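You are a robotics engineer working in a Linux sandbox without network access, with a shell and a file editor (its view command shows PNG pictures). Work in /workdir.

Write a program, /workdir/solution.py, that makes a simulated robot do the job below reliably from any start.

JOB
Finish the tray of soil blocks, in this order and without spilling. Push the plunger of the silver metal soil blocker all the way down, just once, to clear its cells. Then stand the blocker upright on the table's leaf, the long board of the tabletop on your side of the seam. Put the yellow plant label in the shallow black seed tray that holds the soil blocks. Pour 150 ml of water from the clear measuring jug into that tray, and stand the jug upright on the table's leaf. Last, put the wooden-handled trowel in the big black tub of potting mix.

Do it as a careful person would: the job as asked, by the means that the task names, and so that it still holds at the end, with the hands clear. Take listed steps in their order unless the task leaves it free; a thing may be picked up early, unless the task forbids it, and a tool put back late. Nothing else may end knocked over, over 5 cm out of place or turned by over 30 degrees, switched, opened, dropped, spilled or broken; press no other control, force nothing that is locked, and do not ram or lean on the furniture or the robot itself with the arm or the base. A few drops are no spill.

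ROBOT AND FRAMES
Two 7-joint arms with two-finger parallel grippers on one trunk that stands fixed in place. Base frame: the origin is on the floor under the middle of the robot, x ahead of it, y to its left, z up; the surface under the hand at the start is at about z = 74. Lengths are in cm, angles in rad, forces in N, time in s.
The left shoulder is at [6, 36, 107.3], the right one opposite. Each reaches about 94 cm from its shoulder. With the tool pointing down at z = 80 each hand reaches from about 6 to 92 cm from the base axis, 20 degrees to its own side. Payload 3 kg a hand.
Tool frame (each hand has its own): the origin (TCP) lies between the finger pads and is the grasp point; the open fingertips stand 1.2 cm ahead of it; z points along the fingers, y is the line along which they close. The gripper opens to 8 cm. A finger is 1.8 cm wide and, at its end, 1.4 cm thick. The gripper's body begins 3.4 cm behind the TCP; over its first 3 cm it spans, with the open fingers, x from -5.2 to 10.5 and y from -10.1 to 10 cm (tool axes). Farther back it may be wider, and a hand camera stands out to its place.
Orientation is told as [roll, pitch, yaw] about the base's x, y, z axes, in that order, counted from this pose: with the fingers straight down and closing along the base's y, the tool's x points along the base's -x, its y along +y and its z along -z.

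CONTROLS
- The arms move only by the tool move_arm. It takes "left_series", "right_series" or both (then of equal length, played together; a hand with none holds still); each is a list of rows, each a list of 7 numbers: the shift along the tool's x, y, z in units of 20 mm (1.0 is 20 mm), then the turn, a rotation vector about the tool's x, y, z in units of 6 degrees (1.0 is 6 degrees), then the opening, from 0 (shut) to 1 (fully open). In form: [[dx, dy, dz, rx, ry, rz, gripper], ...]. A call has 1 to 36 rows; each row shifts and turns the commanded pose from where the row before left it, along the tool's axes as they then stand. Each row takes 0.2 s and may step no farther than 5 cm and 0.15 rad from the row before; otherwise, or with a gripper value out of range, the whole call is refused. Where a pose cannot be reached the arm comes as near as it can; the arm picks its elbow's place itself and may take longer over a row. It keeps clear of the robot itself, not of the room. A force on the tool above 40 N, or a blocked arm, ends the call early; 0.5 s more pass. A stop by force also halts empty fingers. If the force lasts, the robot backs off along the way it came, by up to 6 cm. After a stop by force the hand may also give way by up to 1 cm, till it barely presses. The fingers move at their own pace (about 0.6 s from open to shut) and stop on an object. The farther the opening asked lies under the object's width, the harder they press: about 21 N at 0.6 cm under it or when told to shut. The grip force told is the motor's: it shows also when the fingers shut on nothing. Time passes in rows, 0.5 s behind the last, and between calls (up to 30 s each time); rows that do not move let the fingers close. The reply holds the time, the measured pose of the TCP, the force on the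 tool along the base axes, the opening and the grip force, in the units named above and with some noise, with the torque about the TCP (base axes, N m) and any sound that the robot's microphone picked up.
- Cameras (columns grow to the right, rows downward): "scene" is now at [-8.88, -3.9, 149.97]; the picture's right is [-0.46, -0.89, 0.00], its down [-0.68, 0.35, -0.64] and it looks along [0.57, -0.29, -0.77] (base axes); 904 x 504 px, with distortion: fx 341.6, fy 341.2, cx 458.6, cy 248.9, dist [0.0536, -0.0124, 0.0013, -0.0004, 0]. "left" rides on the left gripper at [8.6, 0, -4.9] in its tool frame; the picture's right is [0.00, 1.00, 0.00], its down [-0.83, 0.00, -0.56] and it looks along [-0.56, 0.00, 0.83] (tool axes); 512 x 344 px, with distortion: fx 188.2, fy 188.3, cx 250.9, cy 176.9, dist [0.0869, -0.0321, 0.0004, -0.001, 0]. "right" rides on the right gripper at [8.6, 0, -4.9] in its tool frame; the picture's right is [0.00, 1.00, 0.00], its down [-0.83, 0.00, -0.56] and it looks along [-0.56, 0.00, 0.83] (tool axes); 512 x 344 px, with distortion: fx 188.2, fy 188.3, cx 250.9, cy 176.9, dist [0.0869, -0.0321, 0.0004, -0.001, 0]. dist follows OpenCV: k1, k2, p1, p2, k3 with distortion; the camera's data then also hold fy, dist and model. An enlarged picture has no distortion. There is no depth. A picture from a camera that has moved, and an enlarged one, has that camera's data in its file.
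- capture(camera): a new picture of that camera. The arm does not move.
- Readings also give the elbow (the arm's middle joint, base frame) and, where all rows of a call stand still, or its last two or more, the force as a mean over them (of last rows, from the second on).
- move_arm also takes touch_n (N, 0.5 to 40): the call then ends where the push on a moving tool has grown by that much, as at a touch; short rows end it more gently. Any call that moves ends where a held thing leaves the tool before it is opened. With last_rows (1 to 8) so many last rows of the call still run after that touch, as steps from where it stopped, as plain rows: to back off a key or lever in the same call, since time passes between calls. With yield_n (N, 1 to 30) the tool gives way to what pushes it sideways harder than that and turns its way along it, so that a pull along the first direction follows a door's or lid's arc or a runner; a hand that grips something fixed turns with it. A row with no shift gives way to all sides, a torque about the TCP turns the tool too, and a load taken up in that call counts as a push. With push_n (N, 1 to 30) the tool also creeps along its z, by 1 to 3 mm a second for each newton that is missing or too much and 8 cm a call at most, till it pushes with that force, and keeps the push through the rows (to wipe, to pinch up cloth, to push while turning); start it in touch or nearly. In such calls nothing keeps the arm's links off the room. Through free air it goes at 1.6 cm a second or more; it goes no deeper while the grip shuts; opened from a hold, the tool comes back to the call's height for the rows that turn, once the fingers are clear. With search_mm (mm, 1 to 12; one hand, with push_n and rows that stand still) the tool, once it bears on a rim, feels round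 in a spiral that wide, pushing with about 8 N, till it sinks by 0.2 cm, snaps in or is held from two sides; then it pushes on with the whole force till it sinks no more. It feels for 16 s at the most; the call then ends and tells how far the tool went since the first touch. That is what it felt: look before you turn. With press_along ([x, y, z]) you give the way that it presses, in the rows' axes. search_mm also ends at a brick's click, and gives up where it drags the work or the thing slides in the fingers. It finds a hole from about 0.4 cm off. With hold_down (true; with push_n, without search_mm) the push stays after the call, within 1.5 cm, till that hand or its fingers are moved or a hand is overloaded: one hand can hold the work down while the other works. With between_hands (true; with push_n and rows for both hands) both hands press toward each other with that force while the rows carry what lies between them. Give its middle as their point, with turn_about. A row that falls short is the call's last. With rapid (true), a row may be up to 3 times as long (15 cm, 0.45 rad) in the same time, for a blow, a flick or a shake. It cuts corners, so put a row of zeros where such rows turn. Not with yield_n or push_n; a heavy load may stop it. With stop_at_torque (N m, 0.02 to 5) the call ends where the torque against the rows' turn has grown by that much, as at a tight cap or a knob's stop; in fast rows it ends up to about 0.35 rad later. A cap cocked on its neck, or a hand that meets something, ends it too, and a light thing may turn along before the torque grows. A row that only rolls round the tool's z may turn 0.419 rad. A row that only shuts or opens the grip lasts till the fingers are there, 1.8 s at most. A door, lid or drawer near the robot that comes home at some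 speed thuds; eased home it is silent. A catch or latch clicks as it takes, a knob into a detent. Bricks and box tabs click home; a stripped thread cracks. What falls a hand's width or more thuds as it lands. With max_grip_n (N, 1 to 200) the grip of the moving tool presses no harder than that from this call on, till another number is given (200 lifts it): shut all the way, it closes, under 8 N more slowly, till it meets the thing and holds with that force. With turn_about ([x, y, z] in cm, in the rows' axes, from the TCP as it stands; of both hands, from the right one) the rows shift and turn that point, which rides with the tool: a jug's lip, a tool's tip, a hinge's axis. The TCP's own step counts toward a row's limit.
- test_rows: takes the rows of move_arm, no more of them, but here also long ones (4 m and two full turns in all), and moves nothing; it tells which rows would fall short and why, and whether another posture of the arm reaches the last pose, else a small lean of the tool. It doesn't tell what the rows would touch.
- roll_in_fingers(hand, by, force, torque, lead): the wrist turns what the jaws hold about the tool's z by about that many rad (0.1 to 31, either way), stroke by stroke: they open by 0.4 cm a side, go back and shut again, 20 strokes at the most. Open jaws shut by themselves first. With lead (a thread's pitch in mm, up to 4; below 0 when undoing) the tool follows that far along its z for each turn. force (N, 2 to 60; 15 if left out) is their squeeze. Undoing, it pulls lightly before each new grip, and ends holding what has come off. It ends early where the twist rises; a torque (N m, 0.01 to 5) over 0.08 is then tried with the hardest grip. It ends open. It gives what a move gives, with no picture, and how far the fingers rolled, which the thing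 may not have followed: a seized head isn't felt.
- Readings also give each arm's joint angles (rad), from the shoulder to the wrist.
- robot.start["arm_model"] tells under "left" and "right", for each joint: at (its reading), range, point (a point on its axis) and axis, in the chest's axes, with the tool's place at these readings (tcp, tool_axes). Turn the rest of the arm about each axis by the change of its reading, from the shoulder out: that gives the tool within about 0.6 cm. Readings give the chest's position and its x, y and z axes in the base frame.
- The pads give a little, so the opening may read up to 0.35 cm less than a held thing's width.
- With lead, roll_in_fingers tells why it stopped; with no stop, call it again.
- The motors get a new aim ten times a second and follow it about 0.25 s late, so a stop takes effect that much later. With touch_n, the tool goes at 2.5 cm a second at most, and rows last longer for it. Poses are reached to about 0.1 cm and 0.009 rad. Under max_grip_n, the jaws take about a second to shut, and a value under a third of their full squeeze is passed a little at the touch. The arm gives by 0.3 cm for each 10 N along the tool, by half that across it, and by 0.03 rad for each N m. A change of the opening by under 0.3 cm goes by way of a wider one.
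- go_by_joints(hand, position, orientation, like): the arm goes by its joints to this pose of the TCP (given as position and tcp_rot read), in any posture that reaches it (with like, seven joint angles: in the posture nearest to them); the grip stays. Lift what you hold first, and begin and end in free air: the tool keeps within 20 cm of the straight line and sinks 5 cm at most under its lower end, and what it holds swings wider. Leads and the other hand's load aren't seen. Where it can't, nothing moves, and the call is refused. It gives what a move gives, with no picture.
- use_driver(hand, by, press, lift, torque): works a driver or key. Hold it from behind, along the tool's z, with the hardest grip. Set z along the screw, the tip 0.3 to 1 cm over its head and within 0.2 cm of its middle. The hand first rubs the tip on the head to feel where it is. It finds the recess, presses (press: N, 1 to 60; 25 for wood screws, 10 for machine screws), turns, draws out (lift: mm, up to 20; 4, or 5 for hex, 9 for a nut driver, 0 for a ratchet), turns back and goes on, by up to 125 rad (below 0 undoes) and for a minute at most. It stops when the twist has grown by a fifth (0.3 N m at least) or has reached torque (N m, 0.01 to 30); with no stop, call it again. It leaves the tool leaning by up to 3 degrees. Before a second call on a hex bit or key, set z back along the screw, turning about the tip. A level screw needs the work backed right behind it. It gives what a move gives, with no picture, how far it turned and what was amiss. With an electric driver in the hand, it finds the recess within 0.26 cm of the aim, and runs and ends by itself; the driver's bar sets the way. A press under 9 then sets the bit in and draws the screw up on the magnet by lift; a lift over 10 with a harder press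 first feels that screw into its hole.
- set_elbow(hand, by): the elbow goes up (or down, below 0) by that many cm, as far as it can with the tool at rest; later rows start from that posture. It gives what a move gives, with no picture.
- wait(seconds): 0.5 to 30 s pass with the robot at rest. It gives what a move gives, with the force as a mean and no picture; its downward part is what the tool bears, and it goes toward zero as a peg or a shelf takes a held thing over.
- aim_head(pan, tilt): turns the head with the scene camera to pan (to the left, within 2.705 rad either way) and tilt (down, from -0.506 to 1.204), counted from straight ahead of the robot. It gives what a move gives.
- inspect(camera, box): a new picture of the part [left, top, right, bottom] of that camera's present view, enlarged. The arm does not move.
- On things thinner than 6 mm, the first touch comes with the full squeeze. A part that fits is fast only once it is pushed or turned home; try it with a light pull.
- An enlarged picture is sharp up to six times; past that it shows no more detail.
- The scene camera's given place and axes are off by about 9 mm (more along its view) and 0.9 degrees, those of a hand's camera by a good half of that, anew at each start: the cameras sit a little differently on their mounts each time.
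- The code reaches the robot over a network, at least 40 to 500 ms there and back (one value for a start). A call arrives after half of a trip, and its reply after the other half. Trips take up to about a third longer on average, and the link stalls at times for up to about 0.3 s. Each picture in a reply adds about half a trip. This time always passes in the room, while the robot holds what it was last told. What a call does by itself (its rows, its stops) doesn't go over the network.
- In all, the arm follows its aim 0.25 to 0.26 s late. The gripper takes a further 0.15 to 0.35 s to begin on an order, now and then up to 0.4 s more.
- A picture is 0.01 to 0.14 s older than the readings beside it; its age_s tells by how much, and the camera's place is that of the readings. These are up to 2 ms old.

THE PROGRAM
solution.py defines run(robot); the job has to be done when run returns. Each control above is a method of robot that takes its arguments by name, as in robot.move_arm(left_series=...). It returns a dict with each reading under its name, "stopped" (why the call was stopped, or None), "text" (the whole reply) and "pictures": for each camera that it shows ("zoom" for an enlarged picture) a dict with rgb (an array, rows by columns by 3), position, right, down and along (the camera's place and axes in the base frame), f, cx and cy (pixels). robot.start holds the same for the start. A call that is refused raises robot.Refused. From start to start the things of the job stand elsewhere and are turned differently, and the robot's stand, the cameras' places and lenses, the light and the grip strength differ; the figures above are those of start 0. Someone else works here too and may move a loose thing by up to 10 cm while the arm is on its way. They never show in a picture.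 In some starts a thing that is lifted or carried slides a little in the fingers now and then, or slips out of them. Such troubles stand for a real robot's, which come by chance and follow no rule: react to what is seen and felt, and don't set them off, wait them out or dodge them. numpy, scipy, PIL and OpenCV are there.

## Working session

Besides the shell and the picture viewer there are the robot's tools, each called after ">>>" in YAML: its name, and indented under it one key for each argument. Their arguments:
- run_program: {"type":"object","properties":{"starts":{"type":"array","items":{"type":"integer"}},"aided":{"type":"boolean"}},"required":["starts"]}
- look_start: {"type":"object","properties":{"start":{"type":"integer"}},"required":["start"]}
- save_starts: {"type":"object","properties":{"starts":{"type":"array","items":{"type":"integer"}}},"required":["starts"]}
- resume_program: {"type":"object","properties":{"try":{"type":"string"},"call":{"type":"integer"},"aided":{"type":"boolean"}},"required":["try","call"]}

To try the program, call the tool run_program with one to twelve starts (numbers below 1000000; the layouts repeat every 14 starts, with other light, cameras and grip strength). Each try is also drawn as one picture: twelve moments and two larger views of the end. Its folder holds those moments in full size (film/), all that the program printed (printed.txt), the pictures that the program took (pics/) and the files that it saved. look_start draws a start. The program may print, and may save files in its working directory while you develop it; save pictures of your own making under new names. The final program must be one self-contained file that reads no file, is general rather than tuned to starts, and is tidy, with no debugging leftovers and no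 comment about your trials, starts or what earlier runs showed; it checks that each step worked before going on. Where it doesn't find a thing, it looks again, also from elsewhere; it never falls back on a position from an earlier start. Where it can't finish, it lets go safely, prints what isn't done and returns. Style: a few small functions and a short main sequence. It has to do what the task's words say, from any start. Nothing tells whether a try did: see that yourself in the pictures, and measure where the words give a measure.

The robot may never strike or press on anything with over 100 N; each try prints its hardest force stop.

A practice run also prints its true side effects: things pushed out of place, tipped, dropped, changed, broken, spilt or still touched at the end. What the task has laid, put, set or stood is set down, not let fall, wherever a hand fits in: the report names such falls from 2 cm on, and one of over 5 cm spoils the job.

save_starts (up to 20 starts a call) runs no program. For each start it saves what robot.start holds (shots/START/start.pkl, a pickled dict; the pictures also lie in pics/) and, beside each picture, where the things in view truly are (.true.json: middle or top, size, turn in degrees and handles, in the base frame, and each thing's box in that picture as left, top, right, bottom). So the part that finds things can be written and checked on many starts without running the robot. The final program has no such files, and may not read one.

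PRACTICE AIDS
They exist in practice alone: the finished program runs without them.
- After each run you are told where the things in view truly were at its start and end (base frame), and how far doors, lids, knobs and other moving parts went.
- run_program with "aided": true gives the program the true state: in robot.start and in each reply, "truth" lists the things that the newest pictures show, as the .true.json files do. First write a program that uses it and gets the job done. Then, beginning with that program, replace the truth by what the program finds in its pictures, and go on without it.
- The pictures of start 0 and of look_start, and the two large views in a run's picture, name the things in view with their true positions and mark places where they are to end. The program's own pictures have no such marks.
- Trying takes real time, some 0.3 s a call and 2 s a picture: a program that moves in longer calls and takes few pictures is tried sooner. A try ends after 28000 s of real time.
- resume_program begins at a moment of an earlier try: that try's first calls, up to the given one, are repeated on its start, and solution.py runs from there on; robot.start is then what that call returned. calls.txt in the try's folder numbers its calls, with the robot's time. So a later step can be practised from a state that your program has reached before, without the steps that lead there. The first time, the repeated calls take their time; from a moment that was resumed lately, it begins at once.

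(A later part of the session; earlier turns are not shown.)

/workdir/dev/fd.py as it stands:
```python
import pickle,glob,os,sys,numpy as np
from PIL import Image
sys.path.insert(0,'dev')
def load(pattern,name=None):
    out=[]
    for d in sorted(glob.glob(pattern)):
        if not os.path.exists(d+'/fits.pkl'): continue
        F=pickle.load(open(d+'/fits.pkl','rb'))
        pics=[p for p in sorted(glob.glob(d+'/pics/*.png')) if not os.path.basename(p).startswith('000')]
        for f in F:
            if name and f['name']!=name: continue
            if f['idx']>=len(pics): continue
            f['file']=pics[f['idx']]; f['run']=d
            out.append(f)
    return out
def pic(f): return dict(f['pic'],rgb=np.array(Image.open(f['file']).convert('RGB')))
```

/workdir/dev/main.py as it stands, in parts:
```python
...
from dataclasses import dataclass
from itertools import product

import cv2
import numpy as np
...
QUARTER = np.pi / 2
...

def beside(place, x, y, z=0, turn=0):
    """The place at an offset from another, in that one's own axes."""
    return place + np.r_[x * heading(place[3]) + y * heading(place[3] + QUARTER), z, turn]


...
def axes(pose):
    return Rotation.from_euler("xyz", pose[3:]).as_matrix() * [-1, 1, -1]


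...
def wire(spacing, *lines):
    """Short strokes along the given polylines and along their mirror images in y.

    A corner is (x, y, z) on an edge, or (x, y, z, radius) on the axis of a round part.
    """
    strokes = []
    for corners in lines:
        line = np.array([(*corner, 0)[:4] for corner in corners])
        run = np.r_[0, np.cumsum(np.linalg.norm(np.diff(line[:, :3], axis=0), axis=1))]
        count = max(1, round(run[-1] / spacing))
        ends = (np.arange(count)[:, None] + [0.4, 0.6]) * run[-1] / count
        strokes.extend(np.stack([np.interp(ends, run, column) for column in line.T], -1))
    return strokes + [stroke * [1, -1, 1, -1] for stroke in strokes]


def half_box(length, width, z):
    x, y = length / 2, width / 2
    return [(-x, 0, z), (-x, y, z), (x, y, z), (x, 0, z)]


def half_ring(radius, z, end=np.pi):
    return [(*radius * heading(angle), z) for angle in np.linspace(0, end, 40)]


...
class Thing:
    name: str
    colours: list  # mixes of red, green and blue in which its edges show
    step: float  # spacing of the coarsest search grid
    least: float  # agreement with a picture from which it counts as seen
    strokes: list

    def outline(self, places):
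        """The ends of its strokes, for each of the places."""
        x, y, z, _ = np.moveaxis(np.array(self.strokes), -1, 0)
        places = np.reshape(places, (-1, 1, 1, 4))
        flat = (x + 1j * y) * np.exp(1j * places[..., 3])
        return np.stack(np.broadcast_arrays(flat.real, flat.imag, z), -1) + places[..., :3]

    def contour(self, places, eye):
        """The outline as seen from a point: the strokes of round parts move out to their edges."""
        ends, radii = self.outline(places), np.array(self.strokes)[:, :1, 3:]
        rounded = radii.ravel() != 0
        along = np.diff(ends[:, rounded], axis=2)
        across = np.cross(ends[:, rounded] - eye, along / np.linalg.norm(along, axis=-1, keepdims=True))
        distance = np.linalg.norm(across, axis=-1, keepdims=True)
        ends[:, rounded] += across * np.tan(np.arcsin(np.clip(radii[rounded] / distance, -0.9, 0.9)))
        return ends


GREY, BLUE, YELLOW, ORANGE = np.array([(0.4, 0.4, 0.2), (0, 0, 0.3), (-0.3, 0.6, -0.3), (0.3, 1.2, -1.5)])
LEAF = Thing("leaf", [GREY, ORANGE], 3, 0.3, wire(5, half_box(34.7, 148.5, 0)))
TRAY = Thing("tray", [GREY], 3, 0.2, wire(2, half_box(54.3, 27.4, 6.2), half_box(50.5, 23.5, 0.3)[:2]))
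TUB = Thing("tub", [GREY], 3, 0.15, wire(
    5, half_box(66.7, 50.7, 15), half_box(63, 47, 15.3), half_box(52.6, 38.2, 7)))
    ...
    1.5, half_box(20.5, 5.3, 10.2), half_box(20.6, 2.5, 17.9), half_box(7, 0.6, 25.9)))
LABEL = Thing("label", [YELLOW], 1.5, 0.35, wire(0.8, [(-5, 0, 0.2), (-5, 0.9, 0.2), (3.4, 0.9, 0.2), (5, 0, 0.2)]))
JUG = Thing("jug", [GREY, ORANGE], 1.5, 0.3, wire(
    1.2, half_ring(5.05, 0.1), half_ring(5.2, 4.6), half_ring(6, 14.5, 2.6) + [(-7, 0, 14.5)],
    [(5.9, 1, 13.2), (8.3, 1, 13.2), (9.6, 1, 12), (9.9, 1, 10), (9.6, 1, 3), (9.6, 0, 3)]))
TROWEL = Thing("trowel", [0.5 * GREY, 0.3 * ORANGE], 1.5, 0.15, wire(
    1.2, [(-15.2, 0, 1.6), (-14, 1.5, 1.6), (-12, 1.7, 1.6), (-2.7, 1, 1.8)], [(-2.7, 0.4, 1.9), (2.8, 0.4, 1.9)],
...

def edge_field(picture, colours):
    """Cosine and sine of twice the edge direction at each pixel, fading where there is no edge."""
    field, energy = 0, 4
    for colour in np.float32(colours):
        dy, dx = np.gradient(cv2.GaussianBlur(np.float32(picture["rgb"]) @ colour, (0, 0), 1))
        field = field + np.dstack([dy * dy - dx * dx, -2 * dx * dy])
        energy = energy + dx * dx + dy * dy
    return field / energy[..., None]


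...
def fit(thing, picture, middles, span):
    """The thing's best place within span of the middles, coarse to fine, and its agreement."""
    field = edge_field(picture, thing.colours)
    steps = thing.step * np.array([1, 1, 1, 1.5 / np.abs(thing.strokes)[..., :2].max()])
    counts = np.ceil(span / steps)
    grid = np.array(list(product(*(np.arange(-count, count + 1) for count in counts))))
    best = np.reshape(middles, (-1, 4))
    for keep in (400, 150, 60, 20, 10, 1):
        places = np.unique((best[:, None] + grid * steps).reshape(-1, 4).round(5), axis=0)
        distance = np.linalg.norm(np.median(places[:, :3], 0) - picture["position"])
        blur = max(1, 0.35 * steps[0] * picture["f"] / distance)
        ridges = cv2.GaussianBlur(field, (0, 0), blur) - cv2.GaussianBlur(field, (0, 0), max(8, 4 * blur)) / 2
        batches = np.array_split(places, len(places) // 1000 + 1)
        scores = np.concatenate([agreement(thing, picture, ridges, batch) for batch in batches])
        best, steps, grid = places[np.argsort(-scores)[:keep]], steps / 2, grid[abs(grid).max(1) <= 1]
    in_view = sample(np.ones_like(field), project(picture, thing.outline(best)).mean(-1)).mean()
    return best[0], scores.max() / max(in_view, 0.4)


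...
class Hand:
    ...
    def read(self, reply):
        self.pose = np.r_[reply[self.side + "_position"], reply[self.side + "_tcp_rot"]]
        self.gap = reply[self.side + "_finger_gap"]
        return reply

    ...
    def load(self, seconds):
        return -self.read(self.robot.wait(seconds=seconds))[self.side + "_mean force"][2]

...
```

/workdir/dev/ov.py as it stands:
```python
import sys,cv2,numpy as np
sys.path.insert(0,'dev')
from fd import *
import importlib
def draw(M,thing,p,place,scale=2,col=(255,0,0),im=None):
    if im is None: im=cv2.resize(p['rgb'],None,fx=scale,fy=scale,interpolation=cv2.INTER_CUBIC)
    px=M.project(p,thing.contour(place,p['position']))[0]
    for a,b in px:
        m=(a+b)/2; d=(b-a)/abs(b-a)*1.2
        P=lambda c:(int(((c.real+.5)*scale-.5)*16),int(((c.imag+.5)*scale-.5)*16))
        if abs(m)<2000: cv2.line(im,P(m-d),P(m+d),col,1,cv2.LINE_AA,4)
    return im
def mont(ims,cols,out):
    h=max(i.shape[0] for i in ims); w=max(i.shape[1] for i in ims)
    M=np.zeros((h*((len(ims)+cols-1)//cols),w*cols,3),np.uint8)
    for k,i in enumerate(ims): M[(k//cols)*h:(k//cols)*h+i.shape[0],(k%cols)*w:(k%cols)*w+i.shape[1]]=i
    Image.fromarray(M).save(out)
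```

```bash
cd /workdir; awk '/STEP water_tray/,/STEP withdraw/' runs/017_start120/spy.txt | sed -e 's/stops so far[^|]*//' | cut -c1-230 | head -32; echo; awk '/STEP lay_label/,/STEP withdraw/' runs/017_start123/spy.txt | sed -e 's/stops so far[^|]*//' | cut -c1-230 | sed -e 's/#[0-9]* row/row/' | uniq -c | head -32
```

```text
STEP water_tray
  #84 every row is in reach
CHOSE jug 12 left turn -1.57 lean 0.00 [30.83 -6.91 95.4   0.    0.   -0.03] [70.63  9.01 97.1   1.22  0.   -1.62] r [49, 49, 49, 76, 74, 72, 70] tw [1.8, -0.4] 0.0s
  #85 move l 173.1 [30.83, -6.82, 95.39] [0.002, -0.003, -0.028] [-1.0, 0.0, 0.3] gap 8.0 0.1 q [0.5, 0.0, 0.5, 2.4, -0.0, 0.7, 1.0] 
FIT see/approach jug [ 28.89 -17.25  74.     1.48] q 0.45 err [ -0.15   0.13 -13.15] 0.5s
  #87 every row is in reach
CHOSE jug 12 left turn -1.57 lean 0.00 [29.61 -9.28 95.4   0.    0.   -0.09] [70.63  9.01 97.1   1.22  0.   -1.62] r [51, 51, 51, 76, 74, 72, 70] tw [1.8, -0.4] 0.0s
  #88 move l 174.6 [29.56, -9.38, 95.38] [0.002, 0.003, -0.091] [-0.1, 0.2, 0.6] gap 8.0 0.1 q [0.6, 0.1, 0.5, 2.3, -0.0, 0.8, 1.0] 
FIT see/approach jug [ 28.89 -17.3   74.     3.39] q 0.47 err [-0.15  0.09 96.41] 0.6s
  #90 left hand would fall short: row 7, 8, 9, 10 (row 7: the arm would meet the other arm; short by 13.3 cm and 0.0 rad; another posture of the arm reaches the last pose)
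  #91 left hand would fall short: row 7, 8, 9, 10, 16 (row 7: the arm would meet the other arm; short by 13.3 cm and 0.0 rad; another posture of the arm reaches the last pose)
  #92 left hand would fall short: row 7, 8, 9, 10 (row 7: the arm would meet the other arm; short by 13.3 cm and 0.0 rad; another posture of the arm reaches the last pose)
  #93 left hand would fall short: row 4, 5, 6, 7, 13 (row 4: the arm would meet the other arm; short by 13.1 cm and 0.0 rad; another posture of the arm reaches the last pose)
  #94 left hand would fall short: row 4, 5, 6, 7 (row 4: the arm would meet the other arm; short by 13.1 cm and 0.0 rad; another posture of the arm reaches the last pose)
  #95 left hand would fall short: row 4, 5, 6, 7 (row 4: the arm would meet the other arm; short by 13.1 cm and 0.0 rad; another posture of the arm reaches the last pose)
  #96 right hand would fall short: row 5, 6, 7, 8, 9, 10, 11, 12, 13, 14 (row 5: joint 2, 4 at its end (1 is at the shoulder); short by 2.1 cm and 0.0 rad; no clear posture reaches the last pose from here; 
  #97 right hand would fall short: row 5, 6, 7, 8, 9, 10, 11, 12, 13 (row 5: joint 2, 4 at its end (1 is at the shoulder); short by 2.1 cm and 0.0 rad; another posture of the arm reaches the last pose)
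  #98 right hand would fall short: row 4, 5, 6, 7, 8, 9, 10, 11, 12, 13, 14 (row 4: the arm would meet the other arm; short by 3.3 cm and 0.105 rad; another posture of the arm reaches the last pose)
  #99 right hand would fall short: row 4, 5, 6, 7, 8, 9, 10, 11, 12, 13 (row 4: the arm would meet the other arm; short by 3.3 cm and 0.105 rad; another posture of the arm reaches the last pose)
  #100 right hand would fall short: row 5, 6, 7, 8, 9, 10, 11, 12, 13, 14 (row 5: joint 2, 4 at its end (1 is at the shoulder); short by 2.1 cm and 0.0 rad; another posture of the arm reaches the last pose)
  #101 right hand would fall short: row 4, 5, 6, 7, 8, 9, 10, 11, 12, 13, 14 (row 4: the arm would meet the other arm; short by 3.3 cm and 0.105 rad; another posture of the arm reaches the last pose)
TROUBLE Trouble('no arm can make the move with the jug')
  #102 left hand would fall short: row 7, 8, 9, 10 (row 7: the arm would meet the other arm; short by 13.3 cm and 0.0 rad; another posture of the arm reaches the last pose)
  #103 left hand would fall short: row 7, 8, 9, 10, 16 (row 7: the arm would meet the other arm; short by 13.3 cm and 0.0 rad; another posture of the arm reaches the last pose)
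  #104 left hand would fall short: row 7, 8, 9, 10 (row 7: the arm would meet the other arm; short by 13.3 cm and 0.0 rad; another posture of the arm reaches the last pose)
  #105 left hand would fall short: row 4, 5, 6, 7, 13 (row 4: the arm would meet the other arm; short by 13.1 cm and 0.0 rad; another posture of the arm reaches the last pose)
  #106 left hand would fall short: row 4, 5, 6, 7 (row 4: the arm would meet the other arm; short by 13.1 cm and 0.0 rad; another posture of the arm reaches the last pose)
  #107 left hand would fall short: row 4, 5, 6, 7 (row 4: the arm would meet the other arm; short by 13.1 cm and 0.0 rad; another posture of the arm reaches the last pose)
  #108 right hand would fall short: row 5, 6, 7, 8, 9, 10, 11, 12, 13, 14 (row 5: joint 2, 4 at its end (1 is at the shoulder); short by 2.1 cm and 0.0 rad; no clear posture reaches the last pose from here; 
  #109 right hand would fall short: row 5, 6, 7, 8, 9, 10, 11, 12, 13 (row 5: joint 2, 4 at its end (1 is at the shoulder); short by 2.1 cm and 0.0 rad; another posture of the arm reaches the last pose)
  #110 right hand would fall short: row 4, 5, 6, 7, 8, 9, 10, 11, 12, 13, 14 (row 4: the arm would meet the other arm; short by 3.3 cm and 0.105 rad; another posture of the arm reaches the last pose)
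  #111 right hand would fall short: row 4, 5, 6, 7, 8, 9, 10, 11, 12, 13 (row 4: the arm would meet the other arm; short by 3.3 cm and 0.105 rad; another posture of the arm reaches the last pose)

      1 STEP lay_label
      1   #39 every row is in reach
      1 CHOSE label 72 left turn 0.00 lean 0.50 [25.   23.44 85.1   0.    0.5  -1.91] [72.64 21.93 75.7   0.    0.5   1.47] r [22, 22, 22, 68, 68] tw [-0.5, 2.5] 0.1s
      1   #40 move l 101.0 [25.0, 23.38, 94.63] [0.0, 0.501, -1.904] [-0.8, 0.0, -0.6] gap 4.78 0.0 q [1.1, -0.7, -0.3, 3.0, -0.6, 1.2, -0.6] 
      1   #41 move l 102.4 [25.06, 23.49, 86.48] [0.0, 0.503, -1.904] [0.0, 0.2, -0.4] gap 4.78 0.1 q [1.7, -0.6, -1.0, 3.0, -1.1, 1.1, -0.3] left hand out of reach, approached as far as the arm can: row 3 (row 3: the arm would meet the r
      1 FIT see/approach label [22.8  23.16 74.   -1.88] q 0.77 err [ 0.1  -0.14  0.39] 0.2s
      1   #43 left hand would fall short: row 1, 2, 3 (row 1: the arm would meet the robot's body; short by 2.7 cm and 0.017 rad; another posture of the arm reaches the last pose)
      1   #44 left hand would fall short: row 1, 2, 3 (row 1: the arm would meet the robot's body; short by 2.7 cm and 0.017 rad; another posture of the arm reaches the last pose)
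      1   #45 left hand would fall short: row 1, 2, 3 (row 1: the arm would meet the robot's body; short by 2.7 cm and 0.017 rad; another posture of the arm reaches the last pose)
      1   #46 left hand would fall short: row 1, 2, 3 (row 1: the arm would meet the robot's body; short by 2.7 cm and 0.017 rad; another posture of the arm reaches the last pose)
      1   #47 left hand would fall short: row 5, 6, 7 (row 5: the arm would meet the robot's body; short by 10.8 cm and 0.0 rad; another posture of the arm reaches the last pose)
      1   #48 left hand would fall short: row 1, 2, 3 (row 1: the arm would meet the robot's body; short by 2.7 cm and 0.017 rad; another posture of the arm reaches the last pose)
      1   #49 left hand would fall short: row 5, 6, 7 (row 5: the arm would meet the robot's body; short by 10.8 cm and 0.0 rad; another posture of the arm reaches the last pose)
      1   #50 left hand would fall short: row 5, 6, 7 (row 5: the arm would meet the robot's body; short by 10.8 cm and 0.0 rad; another posture of the arm reaches the last pose)
      1   #51 left hand would fall short: row 5, 6, 7 (row 5: the arm would meet the robot's body; short by 10.8 cm and 0.0 rad; another posture of the arm reaches the last pose)
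      1   #52 left hand would fall short: row 5, 6, 7 (row 5: the arm would meet the robot's body; short by 10.8 cm and 0.0 rad; another posture of the arm reaches the last pose)
      1   #53 left hand would fall short: row 5, 6, 7 (row 5: the arm would meet the robot's body; short by 10.8 cm and 0.0 rad; another posture of the arm reaches the last pose)
      1   #54 left hand would fall short: row 1, 2, 3 (row 1: the arm would meet the robot's body; short by 2.7 cm and 0.017 rad; another posture of the arm reaches the last pose)
      1   #55 left hand would fall short: row 4, 5, 6, 7, 8 (row 4: joint 2, 4 at its end (1 is at the shoulder); short by 2.2 cm and 0.0 rad; another posture of the arm reaches the last pose)
      1   #56 left hand would fall short: row 4, 5, 6, 7, 8 (row 4: joint 2, 4 at its end (1 is at the shoulder); short by 2.2 cm and 0.0 rad; another posture of the arm reaches the last pose)
      1   #57 left hand would fall short: row 4, 5, 6, 7, 8 (row 4: joint 2, 4 at its end (1 is at the shoulder); short by 2.2 cm and 0.0 rad; another posture of the arm reaches the last pose)
      1   #58 right hand would fall short: row 6, 7, 8, 9, 10, 11, 12, 13, 14, 15 (row 6: the arm would meet the other arm; short by 12.4 cm and 0.157 rad; no clear posture reaches the last pose from here)
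      1   #59 right hand would fall short: row 6, 7, 8, 9, 10, 11, 12, 13, 14, 15 (row 6: the arm would meet the other arm; short by 12.4 cm and 0.157 rad; no clear posture reaches the last pose from here)
      1   #60 left hand would fall short: row 4, 5, 6, 7, 8 (row 4: joint 2, 4 at its end (1 is at the shoulder); short by 2.2 cm and 0.0 rad; another posture of the arm reaches the last pose)
      1   #61 left hand would fall short: row 4, 5, 6, 7, 8 (row 4: joint 2, 4 at its end (1 is at the shoulder); short by 2.2 cm and 0.0 rad; another posture of the arm reaches the last pose)
      1   #62 right hand would fall short: row 6, 7, 8, 9, 10, 11, 12, 13, 14, 15 (row 6: the arm would meet the other arm; short by 12.4 cm and 0.157 rad; no clear posture reaches the last pose from here)
      1   #63 right hand would fall short: row 6, 7, 8, 9, 10, 11, 12, 13, 14 (row 6: the arm would meet the other arm; short by 11.3 cm and 0.489 rad; no clear posture reaches the last pose from here)
      1   #64 right hand would fall short: row 6, 7, 8, 9, 10, 11, 12, 13, 14, 15 (row 6: the arm would meet the other arm; short by 12.4 cm and 0.157 rad; no clear posture reaches the last pose from here)
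      1   #65 right hand would fall short: row 6, 7, 8, 9, 10, 11, 12, 13, 14, 15 (row 6: the arm would meet the other arm; short by 12.4 cm and 0.157 rad; no clear posture reaches the last pose from here)
      1   #66 right hand would fall short: row 6, 7, 8, 9, 10, 11, 12, 13, 14 (row 6: the arm would meet the other arm; short by 12.2 cm and 0.524 rad; no clear posture reaches the last pose from here)
      1   #67 right hand would fall short: row 6, 7, 8, 9, 10, 11, 12, 13, 14 (row 6: the arm would meet the other arm; short by 12.2 cm and 0.524 rad; no clear posture reaches the last pose from here)
      1   #68 right hand would fall short: row 6, 7, 8, 9, 10, 11, 12, 13, 14 (row 6: the arm would meet the other arm; short by 11.3 cm and 0.489 rad; no clear posture reaches the last pose from here)
```

```bash
cd /workdir; python3 - <<'E'
import pickle,glob
for d in sorted(glob.glob('runs/01[67]_*'),key=lambda d:int(d[-3:])%14):
    L=pickle.load(open(d+'/log.pkl','rb')); T={}
    for l in L[:5]:
        for k,v in l[4].items(): T.setdefault(k,v)
    print(int(d[-3:])%14,*['%s %s %s |'%(k.split()[1][:4],(T[k].get('centre') or T[k]['top'])[:2],int(T[k]['yaw'])) for k in('table leaf','plant label','measuring jug','garden trowel','seed tray')])
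print({k:(v.get('centre') or v.get('top'),v.get('size')) for k,v in L[-1][4].items()})
E
```

```text
0 leaf [35.0, 20.0] -180 | labe [27.6, 17.9] -97 | jug [35.0, -6.6] -108 | trow [33.1, -34.7] -90 | tray [81.3, 1.0] 176 |
1 leaf [40.0, 25.0] 180 | labe [43.2, 42.0] 59 | jug [32.8, -16.0] 171 | trow [38.1, -29.7] -90 | tray [86.3, 6.0] 176 |
2 leaf [40.0, 30.0] 180 | labe [42.5, 42.6] -55 | jug [33.1, -7.5] 0 | trow [38.1, -24.7] -90 | tray [86.3, 11.0] 176 |
3 leaf [35.0, 30.0] 180 | labe [31.2, 12.2] -89 | jug [28.9, -9.2] -40 | trow [33.1, -24.7] -90 | tray [81.3, 11.0] 176 |
4 leaf [35.0, 30.0] 180 | labe [39.9, 41.8] 127 | jug [32.5, 14.4] 21 | trow [33.1, -24.7] -90 | tray [81.3, 11.0] 176 |
5 leaf [40.0, 25.0] 180 | labe [37.6, 27.0] 118 | jug [33.0, 1.7] 143 | trow [38.1, -29.7] -90 | tray [86.3, 6.0] 176 |
6 leaf [40.0, 30.0] 180 | labe [35.2, 43.9] -9 | jug [36.0, 1.4] 68 | trow [38.1, -24.7] -90 | tray [86.3, 11.0] 176 |
7 leaf [35.0, 30.0] 180 | labe [48.1, 33.3] 174 | jug [29.2, -9.2] -10 | trow [33.1, -24.7] -90 | tray [81.3, 11.0] 176 |
8 leaf [35.0, 25.0] 180 | labe [36.8, 38.7] -80 | jug [28.8, -15.7] 98 | trow [33.1, -29.7] -90 | tray [81.3, 6.0] 176 |
9 leaf [35.0, 30.0] 180 | labe [42.2, 26.1] -116 | jug [32.4, -8.9] -59 | trow [33.1, -24.7] -90 | tray [81.3, 11.0] 176 |
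10 leaf [35.0, 35.0] -180 | labe [36.5, 47.3] -179 | jug [27.6, 7.2] -103 | trow [33.1, -19.7] -90 | tray [81.3, 16.0] 176 |
11 leaf [35.0, 40.0] 180 | labe [22.7, 23.3] 72 | jug [26.5, 1.2] 121 | trow [33.1, -14.7] -90 | tray [81.3, 21.0] 176 |
12 leaf [35.0, 30.0] 180 | labe [47.3, 40.0] -150 | jug [31.1, 8.3] -95 | trow [33.1, -24.7] -90 | tray [81.3, 11.0] 176 |
13 leaf [40.0, 25.0] 180 | labe [32.2, 24.1] -178 | jug [37.5, -7.7] 29 | trow [38.1, -29.7] -90 | tray [86.3, 6.0] 176 |
{'soil blocker plunger': ([42.0, 71.8, 84.7], None), 'soil blocker': ([41.9, 71.8, 82.7], [21.1, 5.4, 17.4]), 'table leaf': ([40.0, 25.0, 74.0], [26.0, 124.0]), 'plant label': ([73.7, 4.8, 74.5], [10.0, 1.8, 0.2]), 'seed tray': ([86.3, 6.0, 77.2], [54.3, 27.4, 6.4]), 'measuring jug': ([40.9, 42.2, 81.2], [17.3, 12.0, 14.5]), 'garden trowel': ([38.1, -29.7, 74.6], [6.2, 3.9, 30.0]), 'mixing tub': ([84.9, -29.5, 81.8], [66.7, 50.7, 15.6]), 'seed packet': ([77.1, 31.2, 74.1], [8.8, 14.0, 0.2]), 'seed dish': ([72.0, 61.0, 75.3], [8.0, 7.8, 2.5]), 'vermiculite cup': ([70.0, 77.0, 78.3], [7.6, 7.4, 8.5]), 'mouldy soil block': ([57.0, 86.0, 76.1], [4.5, 4.5, 4.3]), 'plastic plant pot': ([71.0, 91.0, 78.5], [10.0, 10.0, 9.0])}
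```

```bash
cd /workdir; python3 - <<'E'
import sys; sys.path.insert(0,'dev')
from ov import *
import main as M
np.set_printoptions(precision=1,suppress=True)
F=load('runs/01[67]_*','tray')
print(' '.join('%s%s'%(f['who'][0],f['err']) for f in F))
S=sorted([f for f in F if f['who'][0]=='s'],key=lambda f:f['err'][0])
ims=[]
for f in S[:2]+S[5:6]+S[-1:]:
    p=pic(f); im=draw(M,M.TRAY,p,f['place'],3.2); im=draw(M,M.TRAY,p,f['true'],3.2,(0,255,0),im); ims.append(im[0:900,400:1250])
mont(ims,2,'/tmp/m.png')
E
```

```text
w[ 1.5 -1.6 -0.4] s[-1.8 -0.1 -0.1] s[ 0.4 -0.4 -0.1] w[-0.6 -1.9  1.3] s[-2.8 -0.2 -1.1] s[-1.6 -0.2  2.2] w[1.4 0.7 0.6] s[-1.3  0.1  2.9] s[-0.2  0.1  0.3] w[-1.1  1.2  0.8] s[ 0.3 -0.2  0.8] s[-1.8  0.1  2. ] w[0.9 1.8 0.3] s[-2.6 -0.4 -1.2] s[-0.9 -0.7 -1.5] w[ 0.8 -0.9 -0. ] s[-1.5  0.   2.3] w[1.6 1.7 0.3] s[-0.7 -1.2  0.9] s[ 0.1 -0.6  3.3] w[-0.3  1.2  0.7] s[-1.2 -0.2  2.2] s[-1.9 -0.1  1.3] s[-0.2  0.1 -0.2] w[2.7 2.5 0.5] s[-1.7 -0.4  1.1] w[1.7 0.3 1.5] s[-0.1 -0.4  2.1] s[-0.2 -0.2  2.9] w[-0.2  0.4 -0.8] s[-2.3 -0.6 -1.3] w[ 2.1 -1.6 -1.6] w[-0.7  0.2 -0.9] s[-0.8 -1.3 -0.3] s[-2.4 -0.8 -3. ] w[ 0.9 -1.  -0.2] s[-1.5 -0.7  0.6] s[ 0.7 -0.7  1.5]
```

View /tmp/m.png

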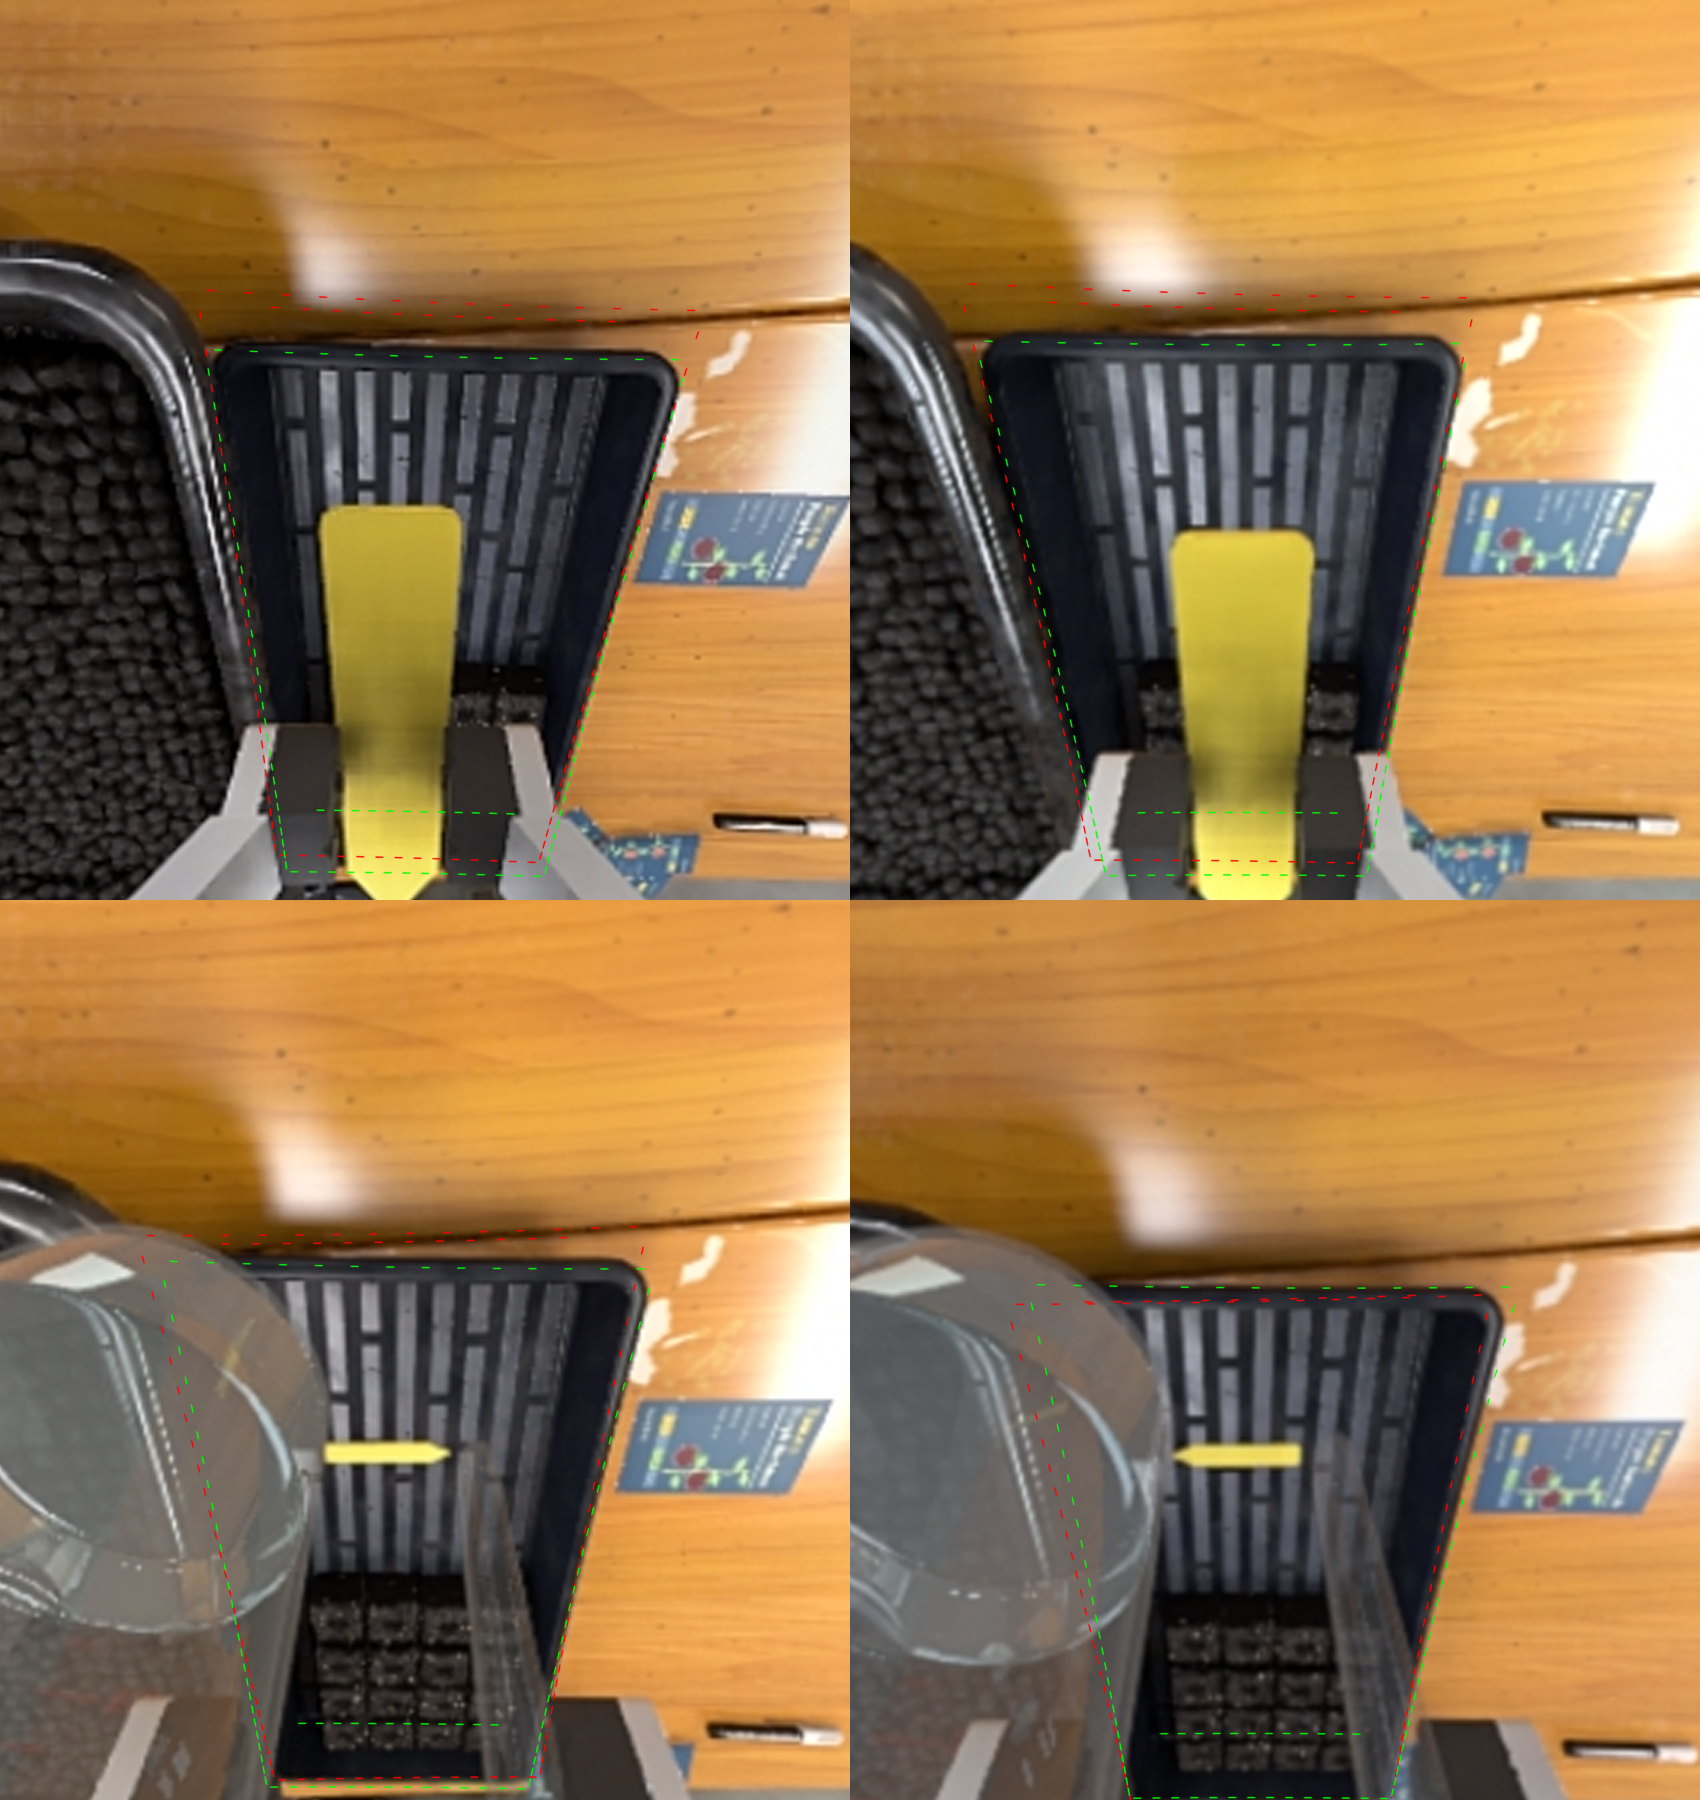

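```bash
cd /workdir; python3 - <<'E'
s=open('dev/main.py').read()
s=s.replace('''    A corner is (x, y, z) on an edge, or (x, y, z, radius) on the axis of a round part.''','''    A corner is (x, y, z) on an edge, or (x, y, z, radius, radius in y) on the axis of a round part.''')
s=s.replace("(*corner, 0)[:4]","(*corner, 0, 0)[:5]").replace("[1, -1, 1, -1] for stroke","[1, -1, 1, -1, -1] for stroke")
a=s.index("    def outline(self"); b=s.index("GREY, BLUE, YELLOW")
s=s[:a]+'''    def outline(self, places, eye=None):
        """The ends of its strokes at each of the places; round parts are drawn as the eye sees them."""
        strokes, places = np.array(self.strokes), np.reshape(places, (-1, 1, 1, 4))
        ends = np.repeat(strokes[None, ..., :3], len(places), 0)
        if eye is not None:
            rounded = strokes[:, 0, 3] != 0
            ends[:, rounded] += bulge(strokes[rounded], turned(eye - places[..., :3], -places[..., 3]))
        return turned(ends, places[..., 3]) + places[..., :3]


'''+s[b:]
s=s.replace('''def beside(place''','''def turned(points, yaw):
    flat = (points[..., 0] + 1j * points[..., 1]) * np.exp(1j * yaw)
    return np.stack(np.broadcast_arrays(flat.real, flat.imag, points[..., 2]), -1)


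def beside(place''')
s=s.replace('''def half_box(''','''def bulge(strokes, eye):
    """Offsets from the axis of a round part to its edge, as seen from a point."""
    along = np.diff(strokes[..., :3], axis=1)
    across = np.cross(strokes[..., :3] - eye, along / np.linalg.norm(along, axis=-1, keepdims=True))
    sine = np.linalg.norm(across * strokes[..., [3, 4, 3]], axis=-1) / (across ** 2).sum(-1)
    return across * (np.sign(strokes[..., 3]) * np.tan(np.arcsin(np.minimum(sine, 0.9))))[..., None]


def half_box(''')
a=s.index('JUG = Thing('); b=s.index('TROWEL = Thing(')
s=s[:a]+'''JUG = Thing("jug", [GREY, ORANGE], 1.5, 0.29, wire(
    1.5, half_ring(5, 0.1), half_ring(5.2, 4.9), [(0, 0, 1, 5.4, 5.4), (0, 0, 11, 6, 6)]) + wire(
    0.9, half_ring(6, 14.6, 2.4) + [(-7, 0.9, 14.6), (-7.3, 0, 14.6)],
    [(x, 0, z, 0.6, 1.1) for x, z in [(6.4, 13.3), (7.7, 13.5), (9, 13), (9.65, 11.3), (9.65, 9.5), (9.4, 3)]]))
'''+s[b:]
open('dev/main.py','w').write(s)
E
cat > dev/y1.py <<'E'
import sys,time; sys.path.insert(0,'dev')
from ov import *
from main import *
np.set_printoptions(precision=2,suppress=True,linewidth=200)
F=load('runs/01[67]_*','tray')
def hb(l,w,z,c=0):
    x,y=l/2,w/2
    return [(-x,0,z),(-x,y-c,z),(c-x,y,z),(x-c,y,z),(x,y-c,z),(x,0,z)]
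V={'old':TRAY,
'lip':Thing('t',[GREY],3,.2,wire(1.5,hb(54.3,27.4,6.2,1.4),hb(52.2,25.3,6.3,1))),
'weak':Thing('t',[.2*GREY],3,.2,wire(1.5,hb(54.3,27.4,6.2,1.4))),
'weak+foot':Thing('t',[.2*GREY],3,.2,wire(1.5,hb(54.3,27.4,6.2,1.4),half_box(50.5, 23.5, 0.3)[:2])),
'red':Thing('t',[(.15,0,0)],3,.2,wire(1.5,hb(54.3,27.4,6.2,1.4))),
'mid+lip':Thing('t',[.4*GREY],3,.2,wire(1.5,hb(54.3,27.4,6.2,1.4))+wire(3,hb(52.2,25.3,6.3,1))),
}
for n,T in V.items():
    R={}
    for f in F:
        p=pic(f); pl,s=fit(T,p,f['middles'],f['span']); e=pl-f['true']; e[3]=np.degrees((e[3]+QUARTER)%np.pi-QUARTER)
        fs=fit(T,p,f['true']+[0,40,0,0],(12,12,0,.4))[1]
        R.setdefault(f['who'][0],[]).append((s,*e[[0,1,3]],fs))
    for k,v in R.items():
        v=np.array(v); print(n,k,'q',np.percentile(v[:,0],[0,50]),'mean',v[:,1:4].mean(0),'max',abs(v[:,1:4]).max(0),'false %.2f'%v[:,4].max())
E
python3 dev/y1.py
```

```text
Traceback (most recent call last):
  File "/workdir/dev/y1.py", line 19, in <module>
    p=pic(f); pl,s=fit(T,p,f['middles'],f['span']); e=pl-f['true']; e[3]=np.degrees((e[3]+QUARTER)%np.pi-QUARTER)
                   ~~~^^^^^^^^^^^^^^^^^^^^^^^^^^^^
  File "/workdir/dev/main.py", line 221, in fit
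    scores = np.concatenate([agreement(thing, picture, ridges, batch) for batch in batches])
                             ~~~~~~~~~^^^^^^^^^^^^^^^^^^^^^^^^^^^^^^^
  File "/workdir/dev/main.py", line 201, in agreement
    pixels = project(picture, thing.contour(places, picture["position"]))
                              ^^^^^^^^^^^^^
AttributeError: 'Thing' object has no attribute 'contour'
```

```bash
cd /workdir; sed -i 's/thing.contour(/thing.outline(/' dev/main.py dev/ov.py; python3 dev/y1.py
```

```text
old w q [0.42 0.53] mean [0.78 0.21 0.15] max [2.72 2.47 1.62] false 0.36
old s q [0.37 0.41] mean [-1.08 -0.37  0.74] max [2.84 1.25 3.27] false 0.33
lip w q [0.37 0.49] mean [ 0.62  0.44 -0.13] max [2.72 2.65 1.51] false 0.39
lip s q [0.28 0.34] mean [-0.62 -0.34 -0.37] max [1.88 3.79 2.08] false 0.28
weak w q [0.31 0.36] mean [-0.19  4.26 -0.19] max [ 3.75 29.46  1.33] false 0.36
weak s q [0.21 0.24] mean [ 0.36  0.14 -0.07] max [15.   10.15  2.05] false 0.26
weak+foot w q [0.31 0.34] mean [ 0.58  0.31 -0.09] max [3.27 2.84 1.03] false 0.30
weak+foot s q [0.2  0.25] mean [-0.69  1.61  0.2 ] max [ 1.86 13.37  2.36] false 0.24
red w q [0.31 0.35] mean [-2.03 14.22 -0.17] max [ 4.5  30.59  1.03] false 0.37
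red s q [0.2  0.26] mean [-0.34 -0.26 -0.01] max [0.97 2.63 1.75] false 0.25
mid+lip w q [0.34 0.39] mean [ 0.47  2.41 -0.15] max [ 3.1  25.83  1.19] false 0.37
mid+lip s q [0.23 0.27] mean [-0.51 -0.24 -0.18] max [1.68 2.82 1.35] false 0.24
```

```bash
cd /workdir; python3 - <<'E'
s=open('dev/main.py').read()
s=s.replace('''    field, energy = 0, 4
    for colour in np.float32(colours):
        dy, dx = np.gradient(cv2.GaussianBlur(np.float32(picture["rgb"]) @ colour, (0, 0), 1))
''','''    field, energy = 0, 4
    for shade in shades(*np.moveaxis(np.float32(picture["rgb"]), -1, 0)):
        dy, dx = np.gradient(cv2.GaussianBlur(shade, (0, 0), 1))
''').replace("def edge_field(picture, colours)","def edge_field(picture, shades)").replace("thing.colours","thing.shades")
s=s.replace("    colours: list  # mixes of red, green and blue in which its edges show","    shades: Callable  # of red, green and blue, in which its edges show").replace("from itertools import product\n","from itertools import product\nfrom typing import Callable\n")
s=s.replace('''GREY, BLUE, YELLOW, ORANGE = np.array([(0.4, 0.4, 0.2), (0, 0, 0.3), (-0.3, 0.6, -0.3), (0.3, 1.2, -1.5)])
''','''def shades(grey=0, blue=0, yellow=0, orange=0, wood=0):
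    return lambda r, g, b: [
        grey * (0.4 * r + 0.4 * g + 0.2 * b), blue * b, yellow * (2 * g - r - b),
        orange * (0.3 * r + 1.2 * g - 1.5 * b), wood * (r - b) / (r + b + 20)]


''')
for a,b in [("[GREY, ORANGE]","shades(grey=1, orange=1)"),("[GREY]","shades(grey=1)"),("[BLUE]","shades(blue=0.3)"),("[YELLOW]","shades(yellow=0.3)"),("[0.5 * GREY, 0.3 * ORANGE]","shades(grey=0.5, orange=0.3)")]: s=s.replace(a,b)
open('dev/main.py','w').write(s)
s=open('dev/y1.py').read()
a=s.index("V={"); b=s.index("for n,T")
s=s[:a]+'''O=hb(54.3,27.4,6.2,1.4); FT=half_box(50.5, 23.5, 0.3)[:2]
V={'w40':Thing('t',shades(wood=40),3,.2,wire(1.5,O)),
'w40+foot':Thing('t',shades(wood=40),3,.2,wire(1.5,O,FT)),
'w100+foot':Thing('t',shades(wood=100),3,.2,wire(1.5,O,FT)),
'w100g.2+foot':Thing('t',shades(wood=100,grey=.2),3,.2,wire(1.5,O,FT)),
'dark+foot':Thing('t',lambda r,g,b:[np.minimum(r,70)*.5],3,.2,wire(1.5,O,FT)),
'inv+foot':Thing('t',lambda r,g,b:[4000/(r+20)],3,.2,wire(1.5,O,FT)),
'inv+lip':Thing('t',lambda r,g,b:[4000/(r+20)],3,.2,wire(1.5,O,FT)+wire(3,hb(52.2,25.3,6.3,1))),
}
'''+s[b:]; open('dev/y1.py','w').write(s)
E
python3 dev/y1.py
```

```text
w40 w q [0.3  0.36] mean [-0.02 -0.02 -0.42] max [3.3  2.28 2.22] false 0.30
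w40 s q [0.18 0.28] mean [-0.24 -0.34 -0.22] max [1.69 1.2  2.11] false 0.23
w40+foot w q [0.29 0.34] mean [-0.13 -0.   -0.32] max [3.02 2.28 2.51] false 0.26
w40+foot s q [0.21 0.3 ] mean [-0.43 -0.28  0.05] max [1.69 1.2  3.68] false 0.21
w100+foot w q [0.41 0.48] mean [-0.03  0.07  0.3 ] max [2.74 2.2  2.51] false 0.30
w100+foot s q [0.31 0.41] mean [-0.41 -0.17  0.21] max [1.69 1.2  2.4 ] false 0.28
w100g.2+foot w q [0.43 0.5 ] mean [ 0.36  0.1  -0.13] max [2.44 2.19 2.51] false 0.33
w100g.2+foot s q [0.33 0.43] mean [-0.32 -0.16 -0.1 ] max [0.68 1.11 1.19] false 0.29
dark+foot w q [0.34 0.43] mean [ 0.34 -0.08 -0.17] max [3.77 2.28 1.33] false 0.19
dark+foot s q [0.2  0.33] mean [-0.42 -1.02  0.48] max [0.97 4.26 2.05] false 0.17
inv+foot w q [0.51 0.59] mean [ 0.73 -0.15 -0.04] max [2.63 2.16 0.89] false 0.30
inv+foot s q [0.34 0.42] mean [-0.4  -0.36 -0.2 ] max [0.89 1.2  2.08] false 0.25
inv+lip w q [0.48 0.54] mean [ 0.46  0.07 -0.11] max [2.99 2.09 1.62] false 0.29
inv+lip s q [0.32 0.38] mean [-0.4  -0.25 -0.18] max [0.78 0.92 1.07] false 0.21
```

```bash
cd /workdir; python3 - <<'E'
s=open('dev/main.py').read()
s=s.replace("orange=0, wood=0","orange=0, black=0").replace("wood * (r - b) / (r + b + 20)","black * 4000 / (r + 20)")
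open('dev/main.py','w').write(s)
s=open('dev/y1.py').read().replace("'tray')","'tub')").replace("[0,40,0,0]","[0,60,0,0]")
a=s.index("O=hb"); b=s.index("for n,T")
s=s[:a]+'''
V={'old':TUB,'black':Thing('t',shades(black=1),3,.2,TUB.strokes),
'both':Thing('t',shades(black=1,grey=.5),3,.2,TUB.strokes),
'round':Thing('t',shades(black=.5,grey=.5),3,.2,wire(4,hb(66.7,50.7,15,5),hb(63,47,15.3,4),hb(52.6,38.2,7,3))),
}
'''+s[b:]; open('dev/y2.py','w').write(s)
E
python3 dev/y2.py; python3 - <<'E'
import sys; sys.path.insert(0,'dev')
from fd import *
np.set_printoptions(precision=2,suppress=True)
R={}
for f in load('runs/01[67]_*'):
    if f['name'] in('blocker','label','trowel','leaf') and f['err'] is not None: R.setdefault((f['name'],f['who']),[]).append((f['score'],np.hypot(*f['err'][:2]),abs(f['err'][2])))
for k,v in sorted(R.items()): v=np.array(v); print(k,len(v),np.percentile(v[:,0],[0,50]),v[:,1:].max(0))
E
```

```text
old w q [0.29 0.35] mean [ 0.63  0.14 -0.54] max [2.14 2.05 2.  ] false 0.28
old s q [0.34 0.34] mean [-0.31 -0.13 -0.22] max [0.38 0.28 0.48] false 0.25
black w q [0.31 0.35] mean [ 0.26  0.4  -0.78] max [2.33 3.14 2.9 ] false 0.26
black s q [0.35 0.36] mean [-0.31 -0.13 -0.32] max [0.47 0.28 0.48] false 0.22
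both w q [0.32 0.37] mean [ 0.45  0.38 -0.75] max [2.33 3.14 2.9 ] false 0.27
both s q [0.36 0.37] mean [-0.33 -0.13 -0.32] max [0.47 0.28 0.48] false 0.24
round w q [0.34 0.37] mean [ 0.55  0.07 -1.01] max [1.97 1.95 3.38] false 0.26
round s q [0.35 0.37] mean [ 0.87 -0.25 -0.32] max [1.96 0.56 0.96] false 0.23
('blocker', 'check_unmoved/clear_blocker') 14 [0.37 0.43] [1.19 0.59]
('blocker', 'check_unmoved/pick') 14 [0.4  0.45] [0.45 0.69]
('blocker', 'see/approach') 29 [0.38 0.46] [0.49 0.69]
('blocker', 'see/put') 14 [0.43 0.46] [0.53 1.09]
('blocker', 'where/approach') 14 [0.32 0.42] [3.3  1.02]
('label', 'check_unmoved/pick') 21 [0.02 0.72] [7.94 6.44]
('label', 'see/approach') 31 [0.74 0.77] [0.38 0.81]
('label', 'see/put') 12 [0.71 0.74] [0.48 0.7 ]
('label', 'where/approach') 14 [0.58 0.64] [3.64 1.39]
('leaf', 'where/approach') 14 [0.41 0.46] [7.55 2.06]
('trowel', 'check_unmoved/pick') 5 [0.19 0.25] [1.1  0.65]
('trowel', 'see/approach') 5 [0.37 0.41] [0.31 0.65]
('trowel', 'see/put') 5 [0.56 0.58] [0.51 0.73]
('trowel', 'where/approach') 14 [0.41 0.44] [2.73 2.38]
```

```bash
cd /workdir; cat > dev/sl2.py <<'E'
import re,sys,glob,numpy as np
sys.path.insert(0,'dev')
from main import axes
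for d in sys.argv[1:]:
    out={}; last={}
    for l in open(d+'/spy.txt'):
        m=re.match(r'\s+#\d+ (move|wait) \w [\d.]+ (\[.*?\]) (\[.*?\]).*gap ([\d.]+) ([\d.]+)',l)
        if m: p=np.r_[eval(m[2]),eval(m[3])]; held=float(m[4])>.3 and float(m[5])>3
        m=re.match(r'\s+TRUE (soil blocker|measuring jug|garden trowel|plant label) (\[.*?\]) (\S+) (\S+)',l)
        if m and held:
            k=m[1].split()[1][:3]; o=(np.array(eval(m[2]))-p[:3])@axes(p)
            if k not in last or np.linalg.norm(o-last[k])>.35: last[k]=o; out.setdefault(k,[]).append('%.1f,%.1f,%.1f/%s'%(*o,m[4]))
    t=' | '.join(k+' '+' '.join(v[:7]) for k,v in out.items() if len(v)>1)
    if t: print(d[5:],t)
E
python3 dev/sl2.py runs/01[4-7]_*
```

```text
017_start115 jug 0.0,-6.4,4.0/2 0.0,-6.1,4.7/2
017_start116 blo -0.5,-0.1,16.5/0 -0.4,0.0,17.0/1 | jug -0.0,-6.2,4.7/1 -0.0,-6.0,6.1/16
017_start117 blo -0.5,-0.1,16.5/0 -0.2,0.3,16.6/1
017_start118 jug -0.0,-6.0,4.4/3 0.1,-6.0,4.7/4
017_start119 blo 0.2,2.1,16.1/7 0.2,2.8,16.1/10 | jug 0.0,-6.1,4.5/2 0.0,-6.0,5.0/29
017_start121 jug 0.0,-6.0,4.4/3 0.0,-6.0,5.0/4 0.1,-6.3,4.2/1 0.0,-6.1,4.6/2
017_start122 blo -0.2,0.1,16.6/0 -1.1,-0.1,16.6/2
017_start124 jug 0.1,-6.3,4.2/1 0.1,-6.1,4.4/62
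017_start125 blo -0.1,0.2,16.5/0 -0.6,0.1,17.1/1 -0.5,-0.0,17.6/1 | jug 0.0,-6.1,4.2/2 0.1,-6.0,4.9/46
```

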